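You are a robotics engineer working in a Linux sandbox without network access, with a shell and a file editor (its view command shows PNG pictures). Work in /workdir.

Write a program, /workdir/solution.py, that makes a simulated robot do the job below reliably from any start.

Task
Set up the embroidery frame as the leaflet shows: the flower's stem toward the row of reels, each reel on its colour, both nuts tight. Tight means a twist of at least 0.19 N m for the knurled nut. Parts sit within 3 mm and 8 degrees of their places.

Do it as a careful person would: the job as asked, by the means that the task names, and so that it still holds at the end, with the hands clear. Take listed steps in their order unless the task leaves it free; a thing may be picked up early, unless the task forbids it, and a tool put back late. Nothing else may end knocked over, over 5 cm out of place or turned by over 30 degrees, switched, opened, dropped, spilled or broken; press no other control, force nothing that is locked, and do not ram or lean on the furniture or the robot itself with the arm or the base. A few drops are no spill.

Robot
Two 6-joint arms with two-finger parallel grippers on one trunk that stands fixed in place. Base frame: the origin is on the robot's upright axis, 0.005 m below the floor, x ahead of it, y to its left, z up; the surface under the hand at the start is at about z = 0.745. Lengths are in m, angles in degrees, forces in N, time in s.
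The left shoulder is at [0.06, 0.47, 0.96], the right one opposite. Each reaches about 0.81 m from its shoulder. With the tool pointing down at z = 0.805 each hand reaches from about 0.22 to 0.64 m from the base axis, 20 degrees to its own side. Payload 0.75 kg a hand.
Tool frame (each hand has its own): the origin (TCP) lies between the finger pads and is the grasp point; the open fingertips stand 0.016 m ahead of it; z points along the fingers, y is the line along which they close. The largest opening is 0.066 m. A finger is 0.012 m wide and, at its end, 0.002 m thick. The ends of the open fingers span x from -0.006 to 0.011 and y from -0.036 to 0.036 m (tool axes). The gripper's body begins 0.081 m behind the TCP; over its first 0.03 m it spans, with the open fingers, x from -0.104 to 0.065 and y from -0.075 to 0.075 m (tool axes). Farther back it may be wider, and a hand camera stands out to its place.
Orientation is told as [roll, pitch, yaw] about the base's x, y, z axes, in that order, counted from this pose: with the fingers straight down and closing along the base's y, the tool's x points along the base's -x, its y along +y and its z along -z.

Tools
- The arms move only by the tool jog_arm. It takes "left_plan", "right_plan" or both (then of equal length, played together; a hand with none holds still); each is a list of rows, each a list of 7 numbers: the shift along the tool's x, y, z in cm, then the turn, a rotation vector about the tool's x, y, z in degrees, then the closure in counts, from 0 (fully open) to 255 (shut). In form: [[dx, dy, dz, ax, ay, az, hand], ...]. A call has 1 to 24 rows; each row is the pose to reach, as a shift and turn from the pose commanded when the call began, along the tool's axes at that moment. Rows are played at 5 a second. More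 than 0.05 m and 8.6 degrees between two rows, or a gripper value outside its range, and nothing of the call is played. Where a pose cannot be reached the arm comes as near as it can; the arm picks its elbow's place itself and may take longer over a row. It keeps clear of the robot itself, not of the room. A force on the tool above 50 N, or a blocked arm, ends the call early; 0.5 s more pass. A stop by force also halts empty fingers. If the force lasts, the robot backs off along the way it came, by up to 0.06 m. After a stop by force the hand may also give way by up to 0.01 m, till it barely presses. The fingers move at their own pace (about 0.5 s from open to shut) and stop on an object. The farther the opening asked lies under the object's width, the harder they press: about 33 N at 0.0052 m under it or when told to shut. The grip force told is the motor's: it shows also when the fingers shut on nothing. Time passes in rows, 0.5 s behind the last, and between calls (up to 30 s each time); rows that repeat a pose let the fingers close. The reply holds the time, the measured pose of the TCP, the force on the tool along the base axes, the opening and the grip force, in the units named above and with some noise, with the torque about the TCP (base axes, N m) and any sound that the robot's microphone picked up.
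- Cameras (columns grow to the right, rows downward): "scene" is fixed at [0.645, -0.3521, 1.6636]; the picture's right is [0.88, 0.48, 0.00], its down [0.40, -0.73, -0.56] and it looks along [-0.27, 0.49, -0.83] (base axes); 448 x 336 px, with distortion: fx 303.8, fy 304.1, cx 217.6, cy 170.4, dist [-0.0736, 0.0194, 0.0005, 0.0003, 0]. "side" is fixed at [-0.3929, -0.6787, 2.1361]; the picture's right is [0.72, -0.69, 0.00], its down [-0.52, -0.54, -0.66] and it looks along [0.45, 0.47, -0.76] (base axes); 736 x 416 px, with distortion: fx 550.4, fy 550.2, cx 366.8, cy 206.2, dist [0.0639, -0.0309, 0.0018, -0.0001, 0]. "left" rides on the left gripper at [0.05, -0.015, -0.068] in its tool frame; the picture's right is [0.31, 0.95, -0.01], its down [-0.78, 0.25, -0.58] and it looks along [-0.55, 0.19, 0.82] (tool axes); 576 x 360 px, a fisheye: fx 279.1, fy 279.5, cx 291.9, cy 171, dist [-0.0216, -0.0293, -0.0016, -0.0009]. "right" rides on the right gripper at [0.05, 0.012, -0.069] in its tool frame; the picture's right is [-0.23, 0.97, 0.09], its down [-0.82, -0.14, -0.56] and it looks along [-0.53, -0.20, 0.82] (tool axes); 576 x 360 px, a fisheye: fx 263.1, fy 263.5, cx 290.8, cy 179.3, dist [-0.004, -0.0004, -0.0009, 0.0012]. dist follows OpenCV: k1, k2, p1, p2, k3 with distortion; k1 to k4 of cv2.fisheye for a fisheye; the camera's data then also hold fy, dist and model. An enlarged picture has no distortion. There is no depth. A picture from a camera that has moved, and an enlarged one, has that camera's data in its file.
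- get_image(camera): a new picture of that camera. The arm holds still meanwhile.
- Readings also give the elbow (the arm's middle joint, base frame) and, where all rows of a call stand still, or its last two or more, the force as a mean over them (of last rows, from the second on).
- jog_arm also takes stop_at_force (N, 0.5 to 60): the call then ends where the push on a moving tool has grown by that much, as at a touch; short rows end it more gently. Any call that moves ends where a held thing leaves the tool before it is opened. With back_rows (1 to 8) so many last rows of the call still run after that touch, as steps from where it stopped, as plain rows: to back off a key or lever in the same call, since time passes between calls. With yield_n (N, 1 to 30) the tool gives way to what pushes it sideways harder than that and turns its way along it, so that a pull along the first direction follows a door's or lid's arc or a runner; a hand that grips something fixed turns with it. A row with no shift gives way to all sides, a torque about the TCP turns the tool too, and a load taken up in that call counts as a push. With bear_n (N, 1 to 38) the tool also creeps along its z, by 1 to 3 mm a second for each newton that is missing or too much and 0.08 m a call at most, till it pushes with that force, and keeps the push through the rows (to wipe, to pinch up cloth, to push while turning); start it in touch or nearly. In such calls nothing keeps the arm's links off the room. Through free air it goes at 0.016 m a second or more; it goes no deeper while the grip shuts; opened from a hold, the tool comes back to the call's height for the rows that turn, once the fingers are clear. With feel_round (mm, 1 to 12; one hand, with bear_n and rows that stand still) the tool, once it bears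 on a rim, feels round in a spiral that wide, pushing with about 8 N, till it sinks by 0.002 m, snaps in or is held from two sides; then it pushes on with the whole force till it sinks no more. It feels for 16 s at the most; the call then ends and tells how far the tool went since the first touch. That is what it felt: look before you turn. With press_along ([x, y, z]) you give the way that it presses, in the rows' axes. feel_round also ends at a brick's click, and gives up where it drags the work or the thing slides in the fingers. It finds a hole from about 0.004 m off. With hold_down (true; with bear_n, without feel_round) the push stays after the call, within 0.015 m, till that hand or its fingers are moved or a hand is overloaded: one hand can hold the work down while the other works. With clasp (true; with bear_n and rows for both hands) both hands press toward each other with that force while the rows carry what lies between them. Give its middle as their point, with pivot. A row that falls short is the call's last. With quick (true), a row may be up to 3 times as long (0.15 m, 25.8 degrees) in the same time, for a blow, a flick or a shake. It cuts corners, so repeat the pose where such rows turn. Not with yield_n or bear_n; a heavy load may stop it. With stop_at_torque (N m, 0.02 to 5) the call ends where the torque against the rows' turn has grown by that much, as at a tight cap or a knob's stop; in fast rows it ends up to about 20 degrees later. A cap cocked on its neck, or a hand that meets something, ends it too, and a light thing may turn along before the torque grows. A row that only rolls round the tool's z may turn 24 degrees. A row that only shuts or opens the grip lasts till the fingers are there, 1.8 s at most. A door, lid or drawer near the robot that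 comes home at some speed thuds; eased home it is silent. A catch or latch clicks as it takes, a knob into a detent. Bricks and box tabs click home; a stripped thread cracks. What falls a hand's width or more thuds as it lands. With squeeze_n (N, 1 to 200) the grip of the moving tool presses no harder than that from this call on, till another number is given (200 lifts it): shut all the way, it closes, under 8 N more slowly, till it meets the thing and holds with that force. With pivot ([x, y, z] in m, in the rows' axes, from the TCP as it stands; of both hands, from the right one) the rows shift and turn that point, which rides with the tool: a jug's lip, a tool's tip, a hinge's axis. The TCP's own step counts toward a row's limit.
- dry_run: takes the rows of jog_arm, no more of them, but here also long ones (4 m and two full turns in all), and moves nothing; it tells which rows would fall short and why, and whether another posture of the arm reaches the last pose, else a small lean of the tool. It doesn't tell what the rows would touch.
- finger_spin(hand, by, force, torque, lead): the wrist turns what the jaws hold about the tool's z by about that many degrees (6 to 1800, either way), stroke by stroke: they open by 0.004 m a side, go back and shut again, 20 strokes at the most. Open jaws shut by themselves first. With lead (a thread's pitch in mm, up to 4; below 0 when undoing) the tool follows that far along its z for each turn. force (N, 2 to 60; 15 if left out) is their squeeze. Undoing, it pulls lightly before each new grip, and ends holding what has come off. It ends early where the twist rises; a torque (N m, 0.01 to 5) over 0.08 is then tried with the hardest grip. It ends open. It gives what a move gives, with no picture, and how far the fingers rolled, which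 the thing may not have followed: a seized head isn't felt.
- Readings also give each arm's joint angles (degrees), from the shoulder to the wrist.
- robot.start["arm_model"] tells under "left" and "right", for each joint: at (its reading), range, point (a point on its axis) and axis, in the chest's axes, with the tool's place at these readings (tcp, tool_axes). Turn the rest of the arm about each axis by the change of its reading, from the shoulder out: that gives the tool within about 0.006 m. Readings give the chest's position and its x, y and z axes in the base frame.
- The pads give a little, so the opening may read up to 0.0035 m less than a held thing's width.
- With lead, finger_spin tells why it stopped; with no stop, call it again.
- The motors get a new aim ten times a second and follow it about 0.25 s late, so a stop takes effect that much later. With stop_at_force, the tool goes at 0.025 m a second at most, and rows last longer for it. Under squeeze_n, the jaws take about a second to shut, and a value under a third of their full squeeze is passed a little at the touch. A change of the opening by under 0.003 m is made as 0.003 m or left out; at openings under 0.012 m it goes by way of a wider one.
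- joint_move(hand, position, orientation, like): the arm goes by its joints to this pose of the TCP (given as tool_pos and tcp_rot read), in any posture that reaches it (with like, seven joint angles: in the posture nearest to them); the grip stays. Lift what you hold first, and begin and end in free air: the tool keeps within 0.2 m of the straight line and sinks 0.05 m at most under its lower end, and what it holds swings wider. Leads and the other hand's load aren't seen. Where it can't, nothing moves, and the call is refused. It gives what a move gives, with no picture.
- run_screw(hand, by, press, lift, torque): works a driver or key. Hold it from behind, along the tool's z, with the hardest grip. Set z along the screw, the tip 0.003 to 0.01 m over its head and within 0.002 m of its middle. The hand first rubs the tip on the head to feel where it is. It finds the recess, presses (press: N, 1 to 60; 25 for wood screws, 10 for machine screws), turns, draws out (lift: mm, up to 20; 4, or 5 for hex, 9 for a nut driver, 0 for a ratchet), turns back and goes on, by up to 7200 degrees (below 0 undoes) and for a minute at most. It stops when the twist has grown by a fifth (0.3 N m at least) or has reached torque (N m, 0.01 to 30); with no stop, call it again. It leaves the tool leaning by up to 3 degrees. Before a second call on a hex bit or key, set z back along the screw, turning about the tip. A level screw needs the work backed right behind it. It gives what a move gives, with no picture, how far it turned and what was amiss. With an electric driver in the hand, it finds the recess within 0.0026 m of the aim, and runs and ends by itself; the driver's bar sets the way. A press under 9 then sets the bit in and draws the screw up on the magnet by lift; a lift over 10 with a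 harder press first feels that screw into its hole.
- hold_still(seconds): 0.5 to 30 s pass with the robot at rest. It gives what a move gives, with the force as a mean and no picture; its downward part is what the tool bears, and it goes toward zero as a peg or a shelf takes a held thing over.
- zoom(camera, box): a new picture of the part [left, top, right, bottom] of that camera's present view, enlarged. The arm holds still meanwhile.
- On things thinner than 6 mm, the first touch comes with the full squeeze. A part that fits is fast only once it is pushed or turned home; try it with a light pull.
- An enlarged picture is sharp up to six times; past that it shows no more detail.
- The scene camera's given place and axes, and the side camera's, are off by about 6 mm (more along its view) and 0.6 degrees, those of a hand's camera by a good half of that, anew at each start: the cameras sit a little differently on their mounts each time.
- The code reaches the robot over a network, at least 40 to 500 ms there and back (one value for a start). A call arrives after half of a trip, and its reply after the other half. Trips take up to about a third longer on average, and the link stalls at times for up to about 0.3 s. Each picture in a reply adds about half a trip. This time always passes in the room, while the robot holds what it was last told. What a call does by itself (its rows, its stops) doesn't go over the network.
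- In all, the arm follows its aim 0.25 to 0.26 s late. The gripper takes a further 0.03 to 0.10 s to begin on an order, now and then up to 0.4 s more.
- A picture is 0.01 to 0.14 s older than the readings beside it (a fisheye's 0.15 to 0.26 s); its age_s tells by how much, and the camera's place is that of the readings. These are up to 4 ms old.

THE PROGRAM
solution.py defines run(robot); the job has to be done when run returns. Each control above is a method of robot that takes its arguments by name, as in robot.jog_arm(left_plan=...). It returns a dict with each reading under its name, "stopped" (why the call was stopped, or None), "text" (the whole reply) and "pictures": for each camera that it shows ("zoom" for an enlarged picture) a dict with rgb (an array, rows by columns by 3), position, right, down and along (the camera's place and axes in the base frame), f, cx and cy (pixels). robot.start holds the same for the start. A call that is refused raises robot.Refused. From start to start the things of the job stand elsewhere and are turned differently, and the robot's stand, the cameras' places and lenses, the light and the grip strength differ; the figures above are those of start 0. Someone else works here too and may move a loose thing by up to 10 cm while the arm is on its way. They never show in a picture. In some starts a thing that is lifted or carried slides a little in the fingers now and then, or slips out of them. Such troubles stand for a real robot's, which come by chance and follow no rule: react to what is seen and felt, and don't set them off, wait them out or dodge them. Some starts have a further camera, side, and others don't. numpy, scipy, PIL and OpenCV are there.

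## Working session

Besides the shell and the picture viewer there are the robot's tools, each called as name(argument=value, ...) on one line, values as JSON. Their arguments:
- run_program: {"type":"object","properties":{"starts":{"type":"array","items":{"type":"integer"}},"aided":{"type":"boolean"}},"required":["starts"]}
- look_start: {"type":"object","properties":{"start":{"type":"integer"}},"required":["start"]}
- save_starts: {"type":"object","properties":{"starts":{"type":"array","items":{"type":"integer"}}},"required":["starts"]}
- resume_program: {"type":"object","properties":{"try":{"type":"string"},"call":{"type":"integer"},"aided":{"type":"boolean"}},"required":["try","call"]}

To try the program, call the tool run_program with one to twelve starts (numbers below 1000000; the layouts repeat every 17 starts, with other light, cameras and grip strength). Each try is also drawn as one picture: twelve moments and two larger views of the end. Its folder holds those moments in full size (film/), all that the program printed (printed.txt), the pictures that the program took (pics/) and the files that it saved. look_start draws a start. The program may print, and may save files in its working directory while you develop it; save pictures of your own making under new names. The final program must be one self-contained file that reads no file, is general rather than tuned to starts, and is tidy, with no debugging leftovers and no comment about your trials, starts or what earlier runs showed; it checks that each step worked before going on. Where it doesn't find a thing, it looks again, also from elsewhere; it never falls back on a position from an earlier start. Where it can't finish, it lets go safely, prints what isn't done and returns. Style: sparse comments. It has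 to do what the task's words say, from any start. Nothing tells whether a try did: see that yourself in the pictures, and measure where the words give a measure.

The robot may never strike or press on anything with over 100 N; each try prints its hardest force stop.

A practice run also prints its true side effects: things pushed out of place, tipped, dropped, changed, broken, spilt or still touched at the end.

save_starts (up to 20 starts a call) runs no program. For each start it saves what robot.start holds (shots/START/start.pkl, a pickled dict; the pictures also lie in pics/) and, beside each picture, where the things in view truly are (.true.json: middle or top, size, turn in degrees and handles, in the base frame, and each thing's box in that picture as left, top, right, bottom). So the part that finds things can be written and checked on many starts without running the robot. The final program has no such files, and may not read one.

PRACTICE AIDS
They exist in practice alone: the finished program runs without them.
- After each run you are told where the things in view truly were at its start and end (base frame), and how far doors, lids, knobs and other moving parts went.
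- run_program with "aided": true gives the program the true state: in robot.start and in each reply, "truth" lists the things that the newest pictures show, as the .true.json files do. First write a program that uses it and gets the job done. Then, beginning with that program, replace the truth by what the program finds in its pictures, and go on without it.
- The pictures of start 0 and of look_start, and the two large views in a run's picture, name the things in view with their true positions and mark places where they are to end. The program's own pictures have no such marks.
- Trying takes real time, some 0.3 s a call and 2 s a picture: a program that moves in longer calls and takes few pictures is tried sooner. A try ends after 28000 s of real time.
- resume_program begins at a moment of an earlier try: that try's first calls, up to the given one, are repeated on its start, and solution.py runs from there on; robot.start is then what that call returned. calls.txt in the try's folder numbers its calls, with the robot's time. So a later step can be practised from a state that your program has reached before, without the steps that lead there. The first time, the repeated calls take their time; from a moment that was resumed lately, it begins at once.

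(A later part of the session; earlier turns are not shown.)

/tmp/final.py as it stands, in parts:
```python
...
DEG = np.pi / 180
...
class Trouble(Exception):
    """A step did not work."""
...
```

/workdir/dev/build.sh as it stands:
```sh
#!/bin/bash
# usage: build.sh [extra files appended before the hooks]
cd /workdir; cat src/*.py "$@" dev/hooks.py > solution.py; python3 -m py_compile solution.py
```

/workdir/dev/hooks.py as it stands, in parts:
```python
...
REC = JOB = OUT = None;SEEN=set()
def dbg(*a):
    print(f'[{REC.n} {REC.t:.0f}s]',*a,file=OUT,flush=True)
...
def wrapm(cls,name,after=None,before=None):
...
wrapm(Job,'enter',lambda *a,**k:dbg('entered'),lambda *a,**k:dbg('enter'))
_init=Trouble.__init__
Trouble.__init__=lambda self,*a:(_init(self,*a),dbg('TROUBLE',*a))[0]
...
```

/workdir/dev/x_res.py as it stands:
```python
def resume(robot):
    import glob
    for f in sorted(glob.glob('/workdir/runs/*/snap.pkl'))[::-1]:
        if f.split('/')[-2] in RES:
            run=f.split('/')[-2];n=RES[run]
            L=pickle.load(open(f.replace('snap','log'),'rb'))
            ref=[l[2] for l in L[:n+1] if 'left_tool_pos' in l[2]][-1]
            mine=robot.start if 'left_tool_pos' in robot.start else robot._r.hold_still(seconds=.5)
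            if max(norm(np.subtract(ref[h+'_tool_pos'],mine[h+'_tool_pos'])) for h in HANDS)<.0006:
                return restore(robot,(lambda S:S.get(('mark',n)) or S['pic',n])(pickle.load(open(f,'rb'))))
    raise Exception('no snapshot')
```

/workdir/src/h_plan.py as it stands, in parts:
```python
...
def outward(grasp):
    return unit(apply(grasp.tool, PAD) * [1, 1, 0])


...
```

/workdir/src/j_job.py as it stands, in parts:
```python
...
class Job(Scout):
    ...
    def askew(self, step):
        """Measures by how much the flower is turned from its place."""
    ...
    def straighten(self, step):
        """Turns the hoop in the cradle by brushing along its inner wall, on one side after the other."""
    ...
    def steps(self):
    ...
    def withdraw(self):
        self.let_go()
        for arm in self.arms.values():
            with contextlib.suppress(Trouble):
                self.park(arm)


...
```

```bash
cd /workdir && cat src/g_arm.py src/h_plan.py
```

```text
# ---------------------------------------------------------------- moving the arms

OPEN = .066


class Trouble(Exception):
    """A step did not work."""


def tool_pose(position, yaw, tilt=0.):
    """The tool pointing down, tilted toward the direction yaw, in which its camera looks."""
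    return pose(position, rot_z(yaw) @ rot_y(-tilt) @ DOWN)


def beside_shoulder(hand, inward, distance, height, tilt=0., look=None):
    side = -np.sign(SHOULDER[hand][1]) * DEG
    place = SHOULDER[hand] + rot_z(side * inward)[0] * [distance, -distance, 0]
    return tool_pose([*place[:2], height], side * (inward if look is None else look), tilt * DEG)


def jacobian(hand, q, point):
    points, axes, _ = chain(hand, q)
    return np.c_[np.cross(axes, point - np.array(points)), axes].T


def gap(A, B):
    """The shift and turn, in base axes, from pose A to pose B."""
    return np.r_[B[:3, 3] - A[:3, 3], rotvec(B[:3, :3] @ A[:3, :3].T)]


def between(A, B, step=.008):
    d = gap(A, B)
    n = int(max(norm(d[:3]) / step, norm(d[3:]) / (3 * DEG))) + 1
    return [pose(A[:3, 3] + d[:3] * k / n, rot(d[3:] * k / n) @ A[:3, :3]) for k in range(1, n + 1)]


def swing(hand, start, end, step=.028):
    length = norm(forward(hand, end)[:3, 3] - forward(hand, start)[:3, 3])
    n = int(1.3 * max(length / step, np.abs(end - start).max() / (6 * DEG))) + 1
    t = np.arange(1, n + 1) / n
    return list(start + np.outer(t - .1 * np.sin(2 * np.pi * t), end - start))


class Arm:
    """Drives one arm joint by joint, allowing for each joint's sag and friction."""
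    SCATTER = np.array([.07, .12, .2, .15, .22, .2]) * DEG
    JUMP = np.array([.07, .06, .26, .13, .22, .13]) * DEG

    def __init__(self, rig, hand):
        self.rig, self.world, self.hand = rig, rig.world, hand
        self.command, self.synchronous, self.bias = None, False, np.zeros(6)
        self.opening = self.gape = OPEN

    @property
    def q(self):
        return self.world.joints[self.hand]

    @property
    def tool(self):
        return self.world.pose(self.hand)

    @property
    def width(self):
        return self.world.width[self.hand]

    @property
    def pressure(self):
        return self.rig.last[self.hand + '_contact_force'][2]

    def solve(self, T):
        q = joints_for(self.hand, inverse(self.world.footing(self.hand)) @ T)
        return q - self.world.bend(self.hand, q)

    def _aim(self, q, direction):
        load = gravity(self.hand, q)
        sag = np.array([0, .14, .07, 0, .03, 0]) + load * [0, .15, .062, .65, .35, 0]
        friction = np.array([.17, .55, .4, .13, .23, .2]) + np.abs(load) * [0, .072, 0, 0, 0, 0]
        return q + (direction * friction - sag) * DEG - self.bias

    def synchronise(self):
        """Gives the arm a known command near where it stands, which has to be in free air."""
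        T = forward(self.hand, self._aim(self.q, 0))
        angles = Rotation.from_matrix(T[:3, :3] @ DOWN).as_euler('xyz', degrees=True)
        try:
            self.rig.call('joint_move', hand=self.hand, position=T[:3, 3].tolist(), orientation=angles.tolist())
        except Trouble:
            T = T if self.command is None else self.command
        self.command, self.synchronous = T, True

    def send(self, poses, **options):
        """Plays commanded poses; tells why they were stopped, if they were."""
        rows, last = [], self.command
        for T in poses:
            d = gap(last, T)
            rows += between(last, T, .04) if norm(d[:3]) > .048 or norm(d[3:]) > 8.4 * DEG else [T]
            last = T
        closure = float(np.clip(255 * (1 - self.opening / OPEN), 0, 255))
        for k in range(0, len(rows), 24):
            steps = [inverse(self.command) @ T for T in rows[k:k + 24]]
            plan = [[*(T[:3, 3] * 100).tolist(), *(rotvec(T[:3, :3]) / DEG).tolist(), closure] for T in steps]
            reply = self.rig.call('jog_arm', **{self.hand + '_plan': plan}, **options)
            self.command = rows[k:k + 24][-1]
            if reply['stopped'] or 'out of reach' in reply['text']:
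                self.command, self.synchronous = forward(self.hand, self._aim(self.q, 0)), False
            if reply['stopped']:
                return reply['stopped']
        return None

    def follow(self, path, learn=True, jump=0., **options):
        last, direction, poses = self.q, np.zeros(6), []
        for q in path:
            direction = np.where(np.abs(q - last) > .01 * DEG, np.sign(q - last), direction)
            poses.append(forward(self.hand, self._aim(q, direction) - direction * jump))
            last = q
        before = self.pressure
        stopped = self.send(poses + poses[-1:], **options)
        if stopped and 'torque' not in stopped:
            raise Trouble(f'the {self.hand} arm was {stopped}')
        if self.pressure > max(before, 18 if learn else 28):
            raise Trouble(f'the {self.hand} hand presses on something')
        if learn and self.synchronous and self.pressure < 9:
            miss = (self.q - last) * np.abs(direction)
            self.bias += .15 * miss + .7 * (miss - np.clip(miss, -2.5 * self.SCATTER, 2.5 * self.SCATTER))
            self.bias = np.clip(self.bias, -4 * DEG, 4 * DEG)
        return stopped

    def along(self, poses, **options):
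        return self.follow(np.array([self.solve(T) for T in poses]) + self.q - self.solve(self.tool), **options)

    def line(self, target, step=.008, **options):
        self.along(between(self.tool, target, step), **options)

    def grip(self, opening):
        self.opening, self.gape = opening, opening or self.gape
        self.send([self.command] * 2)

    def nudge(self, error, point, weights, fixed=()):
        """Takes out an error of the pose about a point, with as few joints as are worth moving."""
        J, wish = weights @ jacobian(self.hand, self.q, point), weights @ error
        noise = (J ** 2).sum(0) * self.SCATTER ** 2
        best = (np.inf, None)
        free = [j for j in range(6) if j not in fixed]
        for used in itertools.chain.from_iterable(itertools.combinations(free, n + 1) for n in range(len(free))):
            used = list(used)
            step = np.zeros(6)
            damping = np.eye(len(used)) / (5 * DEG) ** 2
            step[used] = np.linalg.solve(J[:, used].T @ J[:, used] + damping, J[:, used].T @ wish)
            step = np.sign(step) * np.maximum(np.abs(step), 1.2 * self.JUMP)
            cost = norm(wish - J @ step) ** 2 + .3 * noise[used].sum() + norm(step / (5 * DEG)) ** 2
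            if cost < best[0]:
                best = cost, step
        self.follow([self.q + best[1]], jump=self.JUMP)


class Rig:
    """The robot, with every reading and picture passed on to the estimate."""

    def __init__(self, robot):
        self.robot, self.world, self.last = robot, World(), {}
        self._note(robot.start)
        self.lenses = {name: Shot(name, data) for name, data in robot.start['pictures'].items()}
        self.fixed = [name for name in ('side', 'scene') if name in self.lenses]
        for hand in HANDS:
            self.lenses[hand] = self.lenses.get(hand) or self.picture(hand)
            self.world.mount[hand] = inverse(self.world.read[hand]) @ self.lenses[hand].told
        self.arms = {hand: Arm(self, hand) for hand in HANDS}

    def _note(self, reply):
        self.last.update(reply)
        for hand, mirror in zip(HANDS, (-1, 1)):
            if hand + '_tool_pos' in reply:
                R = Rotation.from_euler('xyz', reply[hand + '_tcp_rot'], degrees=True).as_matrix() @ DOWN
                read = pose(reply[hand + '_tool_pos'], R)
                q = np.delete(reply[hand + '_joint angles'], 2) * DEG * [mirror, 1, 1, mirror, 1, mirror]
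                # The tool's reading is finer than those of the joints.
                weights = np.repeat([1 / (.05 * MM), 1 / (.03 * DEG)], 3)
                J = weights[:, None] * jacobian(hand, q, read[:3, 3])
                miss = weights * gap(forward(hand, q), read)
                q += np.linalg.solve(J.T @ J + np.eye(6) / (.06 * DEG) ** 2, J.T @ miss)
                self.world.moved(hand, read, q, reply[hand + '_gripper_width'])

    def call(self, name, **arguments):
        try:
            reply = getattr(self.robot, name)(**arguments)
        except self.robot.Refused as refusal:
            raise Trouble(f'{name} was refused ({refusal})') from refusal
        self._note(reply)
        return reply

    def picture(self, camera):
        return Shot(camera, self.call('get_image', camera=camera)['pictures'][camera])

    def close_up(self, camera, point, radius):
        """An enlarged picture of what lies within a radius of a point."""
        lens = self.lenses[camera]
        P = apply(inverse(self.world.eye(lens)), point)
        half = np.clip(radius * lens.focal[0] / norm(P), 30, lens.size[1] / 2)
        middle = np.clip(lens.project(P), half, lens.size - half)
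        corners = np.r_[middle - half, middle + half].astype(int).tolist()
        return Shot(camera, self.call('zoom', camera=camera, box=corners)['pictures']['zoom'])


# ---------------------------------------------------------------- planning

PAD = np.array([3.3, 0, 12]) * MM
CRUISE, FAR, STRETCH, NOTCH = .16, .06, .585, 7.5 * DEG
TILTS = np.array([0, 9, 18, 26, 33, 40, -9, -18, -26, -33]) * DEG
# For each kind: how high above its foot the fingertips end (mm), and into how many equal turns its places divide.
HOLDS = {'cushion': (10.5, 24), 'post': (37.5, 24), 'nut': (3, 24), **dict.fromkeys(FLOSS, (19, 24)),
         'cradle': (5.3, 2), 'ring': (1.8, 2), 'hoop': (8.6, 1)}
WALLS = {'cradle': (66, 74), 'ring': (59, 74), 'hoop': (57, 64)}

Grasp = collections.namedtuple('Grasp', 'tool width cost')
Carry = collections.namedtuple('Carry', 'cost hand grasp source goal')


def grasps(kind, scale, wall=None):
    """Ways to hold a part, as poses of the tool in the part's frame."""
    def pinch(x, angle, yaw, width):
        for tilt in TILTS:
            z = HOLDS[kind][0] * scale + 3.7 * np.cos(tilt) + 5 * abs(np.sin(tilt))
            pad = PAD * [.25, 1, 1] if kind == 'nut' and not tilt else PAD
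            tool = pose(R=rot_z(angle * DEG)) @ tool_pose([x * scale * MM, 0, z * MM], yaw * DEG, tilt) @ pose(-pad)
            yield Grasp(tool, width * scale * MM, (tilt / (30 * DEG)) ** 2)

    if kind not in WALLS:
        return list(pinch(0, 0, 0, 2 * RADIUS[kind]))
    inner, outer = wall or WALLS[kind]
    angles = range(0, 360, 15) if kind == 'hoop' else range(30, 151, 15)
    return [grasp for angle in angles for yaw in (-90, 90)
            for grasp in pinch((inner + outer) / 2, angle, yaw, outer - inner)]


def outward(grasp):
    return unit(apply(grasp.tool, PAD) * [1, 1, 0])


def tumbling_grasps(kind, scale):
    """Ways to hold a fallen part: by its middle to tip it by a quarter turn; by or near its ends to get it clear."""
    height, width = HEIGHT[kind] * MM * scale, 2 * RADIUS[kind] * MM * scale
    middles = {'nut': (.45, .65), 'cushion': (.4,)}.get(kind, (.5,))
    ends = [pose(UP * height / 2, rot([side * 90 * DEG, 0, 0])) for side in (-1, 1)]
    sides = [tool_pose(UP * height * middle, 0, (tilt + 90 * k) * DEG)
             for middle in middles for tilt in (-18, 0, 22, 46, 50, 54) for k in range(4)]
    necks = [tool_pose(UP * (height / 2 + side * max(height - width, 0)), 0, tilt * DEG)
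             for side in (-.7, .7) for tilt in (90, 270)]
    return [Grasp(T @ pose(-PAD), span, cost)
            for tools, span, cost in ((sides, width, 0), (ends, height, 1), (necks, width, 1.5)) for T in tools]


def turns(T, count):
    return [T @ pose(R=rot_z(2 * np.pi * k / count)) for k in range(count)]


def strain(q):
    """The cost of a posture, infinite near the joints' limits and where the arm or wrist is straight."""
    _, shoulder, elbow, forearm, wrist, roll = q / DEG
    margins = ((elbow - 32) / 30, (150 - elbow) / 15, (68 - shoulder) / 8, (wrist - 14) / 20, (121 - wrist) / 12,
               (100 - abs(forearm)) / 60, (166 - abs(roll)) / 15)
    return np.inf if min(margins) < 0 else 1.5 * sum((1 - m) ** 2 for m in margins if m < 1) + (roll / 250) ** 2


def above(hand, T, height, stretch=STRETCH):
    """A pose higher up, drawn toward the shoulder if the arm needs that."""
    T = raised(T, height)
    wrist = T[:3, 3] - T[:3, 2] * HAND_LENGTH - SHOULDER[hand]
    T[:2, 3] -= unit(wrist[:2]) * max(0, norm(wrist[:2]) - np.sqrt(max(stretch ** 2 - wrist[2] ** 2, .04)))
    return T


@functools.lru_cache(None)
def hull(opening):
    """Points over the hand, and the room that each needs."""
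    points = [solid.skin(spacing) + [0, side * opening / 2, 0]
              for side in FINGERS for solid, spacing in zip(FINGERS[side], (.008, .016, .05, .05, .02))]
    points = np.vstack(points + [solid.skin(.025) for solid in LINKS[2]])
    return points, MM + .11 * np.hypot(15.7 * MM - points[:, 2], .6 * points[:, 0])


def distances(obstacles, points):
    flat = points.reshape(-1, 3)
    least = np.full(len(flat), FAR)
    for solids, T, scale in obstacles:
        local = apply(inverse(T), flat) / scale
        for solid in solids:
            offset = local - solid.middle
            near = np.flatnonzero(np.einsum('ij,ij->i', offset, offset) < (solid.reach + FAR) ** 2)
            if len(near):
                least[near] = np.minimum(least[near], solid.distance(local[near]) * scale)
    return least.reshape(points.shape[:-1])


class Planner:
    def __init__(self, world):
        self.world = world

    def obstacles(self, without=None):
        world = self.world
        bodies = [body for body in world.bodies if body.known and body is not without]
        return ([(body.solids, world.pose(body), world.size(body)) for body in bodies] + [(PLATFORM, np.eye(4), 1.)]
                + [(WALL, world.pose(body), 1.) for body in bodies if body.kind == 'leaflet'])

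    def on_mat(self, points):
        cell = np.clip(np.round((points[..., :2] - AREA[0]) / CELL), 0, np.array(CELLS.shape[1::-1]) - 1).astype(int)
        return self.world.mat[cell[..., 1], cell[..., 0]]

    def crowding(self, tools, opening, obstacles):
        """The cost of each pose of the hand for coming near things, or low over what is not the mat."""
        skin, room = hull(round(opening, 3))
        points = np.array([apply(T, skin) for T in tools])
        height = points[..., 2] - self.world.table
        free = distances(obstacles, points)
        ratio = (np.minimum(free, height) / room).min(1)
        strange = (height < .15) & (free == FAR) & ~self.on_mat(points)
        return np.where(ratio < .6, np.inf, 3 * np.maximum(1.7 - ratio, 0) ** 2) + 2 * strange.mean(1)

    def stances(self, hand, body, T, ways):
        """For each grasp, the least cost of holding a part at a place, and the turn of the part that has it."""
        options = turns(T, HOLDS[body.kind][1])
        tools = np.array(options)[None] @ np.array([grasp.tool for grasp in ways])[:, None]
        back, offset = inverse(self.world.footing(hand)), self.world.x[self.world.offset[hand]]
        lift = pose(UP * (.095 if body.kind == 'post' and T[2, 3] > self.world.table + .01 else .035))
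        cost = np.array([[strain(joints_for(hand, back @ lift @ tool) - offset) if tool[2, 2] < -.55 else np.inf
                          for tool in row] for row in tools])
        obstacles = self.obstacles(body) + [(body.solids, T, self.world.scale)]
        for width in {grasp.width for grasp in ways}:
            able = np.isfinite(cost) & [[grasp.width == width] for grasp in ways]
            if able.any():
                cost[able] += [strain(joints_for(hand, back @ tool) - offset) for tool in tools[able]]
                cost[able] = cost[able] / 2 + self.crowding(tools[able], width + .012, obstacles)
        return cost.min(1), [options[k] for k in cost.argmin(1)]

    def resting_places(self, body, tips=0):
        """Free spots, on the mat or the base's board, that both arms may reach or that one reaches with ease."""
        world, wide = self.world, body.kind in WALLS
        radius = max(RADIUS[body.kind], HEIGHT[body.kind] / 2 * tips) * MM * world.scale
        spots = level(CELLS.reshape(-1, 2), world.table)
        on_board = (np.abs(apply(inverse(world.pose(world.base)), spots)[:, :2]) < np.array([.115, .093])
                    * world.scale - radius).all(1) & (not wide and not quarters(world.pose(body)))
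        borne = self.on_mat(spots[:, None, :2] + np.vstack([circle(radius + .015, 12), circle(radius / 2, 4)]))
        spots[on_board, 2] += BOARD_TOP * MM * world.scale
        spots = spots[on_board | (borne.mean(1) > .9)]
        column = np.vstack([level(circle(radius, int(radius / .004)), z) for z in (.008, .03, .06)])
        obstacles = [(solids[1:] if solids is world.base.solids else solids, T, scale)
                     for solids, T, scale in self.obstacles(body)]
        free = distances(obstacles, spots[:, None] + column).min(1)
        low = spots[:, 2] == world.table
        board = [(world.base.solids[:1], world.pose(world.base), world.scale)]
        free[low] = np.minimum(free[low], distances(board, spots[low, None] + column).min(1))
        spots, free = spots[free > .012], free[free > .012]
        reach = np.array([norm(spots[:, :2] - SHOULDER[hand][:2]) for hand in HANDS])
        chosen = []
        for cost, count in ((reach.max(0), 8), (np.abs(reach[0] - .45), 11), (np.abs(reach[1] - .45), 14)):
            for k in np.argsort(cost - np.minimum(free, .035) + np.maximum(.3 - spots[:, 0], 0)):
                if len(chosen) < count and all(norm(spots[k] - other) > .035 for other in chosen):
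                    chosen.append(spots[k])
        places = [T @ tipped(body.kind, tips, world.scale)
                  for spot in chosen for T in turns(pose(spot), 7 if wide or tips else 1)]
        skin = np.vstack([solid.skin(.01) for solid in body.solids]) * world.scale
        return [T for T in places if not wide or distances(obstacles + board, apply(T, skin)).min() > .01]

    def carry(self, body, goal):
        """The next carry on a part's way to its goal, and whether it ends there. A fallen part is first stood up."""
        fallen = quarters(self.world.pose(body)) > 0
        ways = (tumbling_grasps if fallen else grasps)(body.kind, self.world.scale)
        own = np.array([grasp.cost for grasp in ways])

        def best(starts, ends):
            totals = {hand: starts[hand][0] + ends[hand][0] + own for hand in HANDS}
            hand = min(HANDS, key=lambda h: totals[h].min())
            k = totals[hand].argmin()
            return Carry(totals[hand][k], hand, ways[k], starts[hand][1][k], ends[hand][1][k])

        def at(T):
            return {hand: self.stances(hand, body, T, ways) for hand in HANDS}

        start = at(self.world.pose(body))
        goals = [at(T) for T in (self.resting_places(body) if fallen else [])] or [at(goal)]
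        first = min((best(start, end) for end in goals), key=lambda carry: carry.cost)
        cost, direct, detour = first.cost, not fallen, 3
        for T in self.resting_places(body, int(fallen)) if cost > detour * (1 + fallen) else ():
            middle = at(T)
            leg = best(start, middle)
            total = detour + .7 * leg.cost + min(best(middle, end).cost for end in goals)
            if total < cost:
                cost, first, direct = total, leg, False
        if not np.isfinite(cost):
            raise Trouble(f'no arm can carry the {body.kind}')
        return first, direct

    def sweep(self, arm, nut, tool, sense):
        """By how many notches a hand can turn about a nut from a pose."""
        tools = [turned(tool, self.world.pose(nut)[:3, 3], sense * k * NOTCH) for k in range(42)]
        path = np.array([arm.solve(T) for T in tools])
        cost = self.crowding(tools, .038, self.obstacles()) + [strain(q) for q in path]
        able = (cost[1:] < cost[0] + 1.5) & (np.abs(np.diff(path, axis=0)).max(1) < 2.5 * NOTCH)
        return np.argmin(np.append(able, False))

    def stroke(self, arms, nut, seat):
        """The arm, the first pose about the nut's foot, and the notches of the longest stroke on a seated nut."""
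        ways, options = grasps('nut', self.world.scale), []
        with self.world.trial():
            self.world.put(nut, None, seat, np.zeros(6))
            for arm in arms:
                for grasp, cost, T in zip(ways, *self.stances(arm.hand, nut, seat, ways)):
                    if np.isfinite(cost):
                        tool = raised(T @ grasp.tool, MM)
                        back, on = (self.sweep(arm, nut, tool, sense) for sense in (1, -1))
                        first = pose(R=rot_z(back * NOTCH)) @ pose(-T[:3, 3]) @ tool
                        options.append(((back + on) / (5 + cost + grasp.cost), arm, first, back + on))
        if not any(option[0] for option in options):
            raise Trouble('no arm can turn the nut')
        return max(options, key=lambda option: option[0])[1:]

    def straddle(self, hoop, seat, former):
        """The hand and grasp that best bestride hoop and clamp ring, clear of the ears and of a former direction."""
        ways = [grasp for grasp in grasps('hoop', self.world.scale, (56, 78))
                if abs(outward(grasp)[1]) > .7 and outward(grasp) @ former < .1]
        own = np.array([grasp.cost + outward(grasp)[0] ** 2 + outward(grasp) @ former for grasp in ways])
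        costs = {hand: self.stances(hand, hoop, seat, ways)[0] + own for hand in HANDS}
        hand = min(HANDS, key=lambda h: costs[h].min())
        if not np.isfinite(costs[hand].min()):
            raise Trouble('no arm can turn the hoop')
        return hand, ways[costs[hand].argmin()]

    def route(self, arm, goal, load=None):
        """A path of the joints to a pose, both at carrying height, that keeps clear of things and the other arm."""
        world, hand = self.world, arm.hand
        other, = set(HANDS) - {hand}
        obstacles = self.obstacles(load) + [(solids, T, 1.) for solids, T in world.links(other, world.pose(other))]
        obstacles.append(([box(-20, 30, -70, 70, -70, 16, BLACK)], world.pose(other), 1.))
        skin = hull(OPEN)[0]
        if load:
            skin = np.vstack([skin] + [apply(inverse(arm.tool) @ world.pose(load), solid.skin(.02) * world.scale)
                                       for solid in load.solids])
        options = []
        for height, stretch in ((None, None), (.05, .53), (.08, .45), (.1, .38), (.18, .45)):
            vias = [arm.solve(above(hand, T, height, stretch)) for T in (arm.tool, goal)] if height else []
            stops = [arm.q] + [q for q in vias if np.isfinite(strain(q))] + [arm.solve(goal)]
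            path = [q for a, b in zip(stops, stops[1:]) for q in swing(hand, a, b)]
            free = distances(obstacles, np.array([apply(world.tool_at(hand, q), skin) for q in path])).min(1)
            if free.min() >= min(.03, .8 * free[0], .8 * free[-1]) > 0:
                return path
            options.append((free.min(), path))
        free, path = max(options, key=lambda option: option[0])
        if free < .006:
            raise Trouble(f'the {hand} arm has no free way')
        return path

    def vantage(self, arm, point, distance, aside=0., steepness=80.):
        """A pose from which the hand's camera sees a point between the fingertips."""
        camera = self.world.mount[arm.hand][:3, 3]
        sight = camera + unit(np.array([.008, 0, .016]) - camera) * distance
        toward = point - SHOULDER[arm.hand]
        options = []
        for turn, slope in itertools.product((aside, aside / 2, 0), range(35, 111, 5)):
            T = tool_pose(point, np.arctan2(toward[1], toward[0]) + turn * DEG, (63 - slope) * DEG) @ pose(-sight)
            cost = strain(arm.solve(T)) + ((slope - steepness) / 20) ** 2 + ((turn - aside) / 30) ** 2
            options.append((cost + (T[2, 3] < self.world.table + CRUISE) * 100, T))
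        obstacles = self.obstacles() + [(BACK, pose(UP * self.world.table), 1.)]
        for cost, T in sorted(options, key=lambda option: option[0]):
            if cost < 100 and distances(obstacles, apply(T, hull(OPEN)[0])).min() > .04:
                return T
        return None
```

```bash
cd /workdir && python3 - <<'E'
p='src/f_find.py'
s=open(p).read().rstrip('\n')+'\n\n\n'
open(p,'w').write(s)
p='dev/hooks.py'
s=open(p).read()
if "'askew'" not in s:
    s=s.replace("_init=Trouble.__init__","""def hoopyaw():
    t={t['name']:t for t in REC.truth};h,b=t.get('hooped flower embroidery'),t.get('hoop frame base')
    return h and b and (round((h['yaw']-b['yaw']+180)%360-180,1),h['tilt'])
wrapm(Job,'askew',lambda r,j,s:dbg(f'ASKEW {r/DEG:.1f} true',hoopyaw()))
wrapm(Planner,'straddle',lambda r,*a:dbg('STRADDLE',r[0],outward(r[1]).round(2).tolist()))
_init=Trouble.__init__""")
open(p,'w').write(s)
E
cat > dev/x_hoop2.py <<'E'
def run(robot):
    job=resume(robot);step=job.steps()[7]
    job.straighten(step)
    print(job.askew(step)/DEG)
    job.withdraw()
E
dev/build.sh dev/x_res.py dev/x_hoop2.py; ls runs | tail -5
```

```text
036_start311
037_start117
038_start235
039_start235
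040_start235
```

resume_program(try="035_start235", call=672, aided=true)

```text
start 235: the program ran to its end; ended at 1734 s after 0 calls; force stops 0; side effects: none; picture: runs/041_start235/film.png
truly, at the start (base frame, m): hoop frame base middle [0.405, 0.166, 0.805], turned -89.0 degrees; frame post middle [0.339, -0.16, 0.772], turned -85.0 degrees; frame post middle [0.248, -0.084, 0.772], turned -98.0 degrees; hoop cradle middle [0.262, 0.444, 0.756], turned -94.0 degrees; hooped flower embroidery middle [0.478, -0.102, 0.754], turned -63.0 degrees; clamp ring middle [0.58, 0.434, 0.751], turned 39.0 degrees; yellow floss reel middle [0.224, -0.008, 0.765], turned 143.0 degrees; green floss reel middle [0.431, -0.231, 0.765], turned -125.0 degrees; pink floss reel middle [0.24, 0.081, 0.765], turned -117.0 degrees; pincushion middle [0.351, -0.051, 0.765], turned -86.0 degrees; knurled nut middle [0.225, -0.24, 0.754], turned -134.0 degrees; knurled nut middle [0.335, -0.27, 0.754], turned -113.0 degrees; grey thread cone middle [0.386, 0.673, 0.804], turned -76.0 degrees; embroidery frame leaflet middle [0.653, 0.059, 0.878], turned -89.0 degrees
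truly, at the end (base frame, m): hoop frame base middle [0.406, 0.166, 0.805], turned -90.0 degrees; frame post middle [0.44, 0.072, 0.797], turned -11.0 degrees; frame post middle [0.441, 0.259, 0.797], turned -39.0 degrees; hoop cradle middle [0.441, 0.165, 0.833], turned -90.0 degrees; hooped flower embroidery middle [0.441, 0.167, 0.835], turned -94.0 degrees; clamp ring middle [0.44, 0.165, 0.849], turned -91.0 degrees; yellow floss reel middle [0.328, 0.27, 0.791], turned -97.0 degrees; green floss reel middle [0.328, 0.223, 0.791], turned -96.0 degrees; pink floss reel middle [0.327, 0.177, 0.791], turned -5.0 degrees; pincushion middle [0.331, 0.088, 0.79], turned -43.0 degrees; knurled nut middle [0.44, 0.072, 0.862], turned 163.0 degrees; knurled nut middle [0.441, 0.26, 0.862], turned -1.0 degrees; grey thread cone middle [0.386, 0.673, 0.804], turned -76.0 degrees; blank card middle [0.308, -0.603, 0.759], turned -102.0 degrees
n.py", line 2123, in resume
    if f.split('/')[-2] in RES:
                           ^^^
NameError: name 'RES' is not defined. Did you mean: 'RED'?

calls 0, real 0 s, cpu 0 s
```

```bash
cd /workdir && sed -i "1i RES={'035_start235':672}" dev/x_hoop2.py && dev/build.sh dev/x_res.py dev/x_hoop2.py
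```

```text
(no output)
```

resume_program(try="035_start235", call=672, aided=true)

```text
start 235: the program ran to its end; ended at 1767 s after 14 calls; force stops 0; side effects: none; picture: runs/042_start235/film.png
truly, at the start (base frame, m): hoop frame base middle [0.405, 0.166, 0.805], turned -89.0 degrees; frame post middle [0.339, -0.16, 0.772], turned -85.0 degrees; frame post middle [0.248, -0.084, 0.772], turned -98.0 degrees; hoop cradle middle [0.262, 0.444, 0.756], turned -94.0 degrees; hooped flower embroidery middle [0.478, -0.102, 0.754], turned -63.0 degrees; clamp ring middle [0.58, 0.434, 0.751], turned 39.0 degrees; yellow floss reel middle [0.224, -0.008, 0.765], turned 143.0 degrees; green floss reel middle [0.431, -0.231, 0.765], turned -125.0 degrees; pink floss reel middle [0.24, 0.081, 0.765], turned -117.0 degrees; pincushion middle [0.351, -0.051, 0.765], turned -86.0 degrees; knurled nut middle [0.225, -0.24, 0.754], turned -134.0 degrees; knurled nut middle [0.335, -0.27, 0.754], turned -113.0 degrees; grey thread cone middle [0.386, 0.673, 0.804], turned -76.0 degrees; embroidery frame leaflet middle [0.653, 0.059, 0.878], turned -89.0 degrees
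truly, at the end (base frame, m): hoop frame base middle [0.406, 0.166, 0.805], turned -90.0 degrees; frame post middle [0.44, 0.072, 0.797], turned -11.0 degrees; frame post middle [0.441, 0.259, 0.797], turned -39.0 degrees; hoop cradle middle [0.441, 0.165, 0.833], turned -90.0 degrees; hooped flower embroidery middle [0.439, 0.165, 0.835], turned -91.0 degrees; clamp ring middle [0.44, 0.165, 0.849], turned -91.0 degrees; yellow floss reel middle [0.328, 0.27, 0.791], turned -97.0 degrees; green floss reel middle [0.328, 0.223, 0.791], turned -96.0 degrees; pink floss reel middle [0.327, 0.177, 0.791], turned -5.0 degrees; pincushion middle [0.331, 0.088, 0.79], turned -43.0 degrees; knurled nut middle [0.44, 0.072, 0.862], turned 163.0 degrees; knurled nut middle [0.441, 0.26, 0.862], turned -1.0 degrees; grey thread cone middle [0.386, 0.673, 0.804], turned -76.0 degrees; blank card middle [0.308, -0.603, 0.759], turned -102.0 degrees
-0.928154899414016
calls 14, real 27 s, cpu 4 s
```

```bash
cd /workdir && cat runs/042_start235/dbg.txt | grep -v moved | head -30; cat dev/x_all.py; dev/build.sh dev/x_all.py; cat dev/story.sh dev/near.sh
```

```text
[1 0s]   see left  base:0.77/121 crad:0.72/68 ring:0.73/133 hoop:0.80/24 pink:0.70/18 gree:0.75/22 yell:0.62/27 post:0.76/8 nut:0.52/21 nut:0.48/20 left:0.92/110
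[1 0s] ASKEW -4.1 true (-4.0, 0)
[1 0s] STRADDLE left [-0.0, -1.0, 0.0]
[4 1745s]   grip left 34.9 -> 34.7 0.1
[5 1745s]   see left  base:0.86/105 crad:0.87/23 ring:0.64/191 hoop:0.55/60 cush:0.39/14 pink:0.74/30 gree:0.70/11 left:0.82/117
[9 1755s]   see left  base:0.84/114 crad:0.60/41 ring:0.49/223 hoop:0.57/79 cush:0.54/17 pink:0.61/12 nut:0.57/24 left:0.89/117
[9 1755s] ASKEW -0.9 true (-1.0, 0)
[10 1755s]   see left  base:0.84/114 crad:0.64/39 ring:0.54/203 hoop:0.58/80 cush:0.52/17 pink:0.61/12 nut:0.59/24 left:0.88/117
[10 1755s] ASKEW -0.9 true (-1.0, 0)
[14 1767s]   grip left 66.0 -> 65.7 0.0
[14 1767s] === MARK end

#!/bin/bash
# the main events of tries
for r in "$@"; do echo "## $r"; awk '/surveyed/{f=1} f' /workdir/runs/$r/dbg.txt | awk '/SURVEY/{s=1;print} /surveyed/{s=0} !s' | grep "SLIP\|TROUBLE\|carry \|found\|SURVEY\|RETRIEVE\|REFUSED" | sed 's/ [0-9]*s\]/]/; s/  */ /g; s/found \([a-z]*\) \([0-9]\) [a-z]* /found \1 \2 /' | cut -c1-${W:-100}; done
#!/bin/bash
# near-misses of a batch
for r in /workdir/runs/$1_*; do echo "## ${r##*/}"; awk '/surveyed/{f=1} f' $r/dbg.txt | grep "TROUBLE\|RETRIEVE\|coax\|found\|thud\|SURVEY\|REFUSED" | sed 's/ [0-9]*s\]/]/; s/  */ /g' | cut -c1-${W:-100}; done
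```

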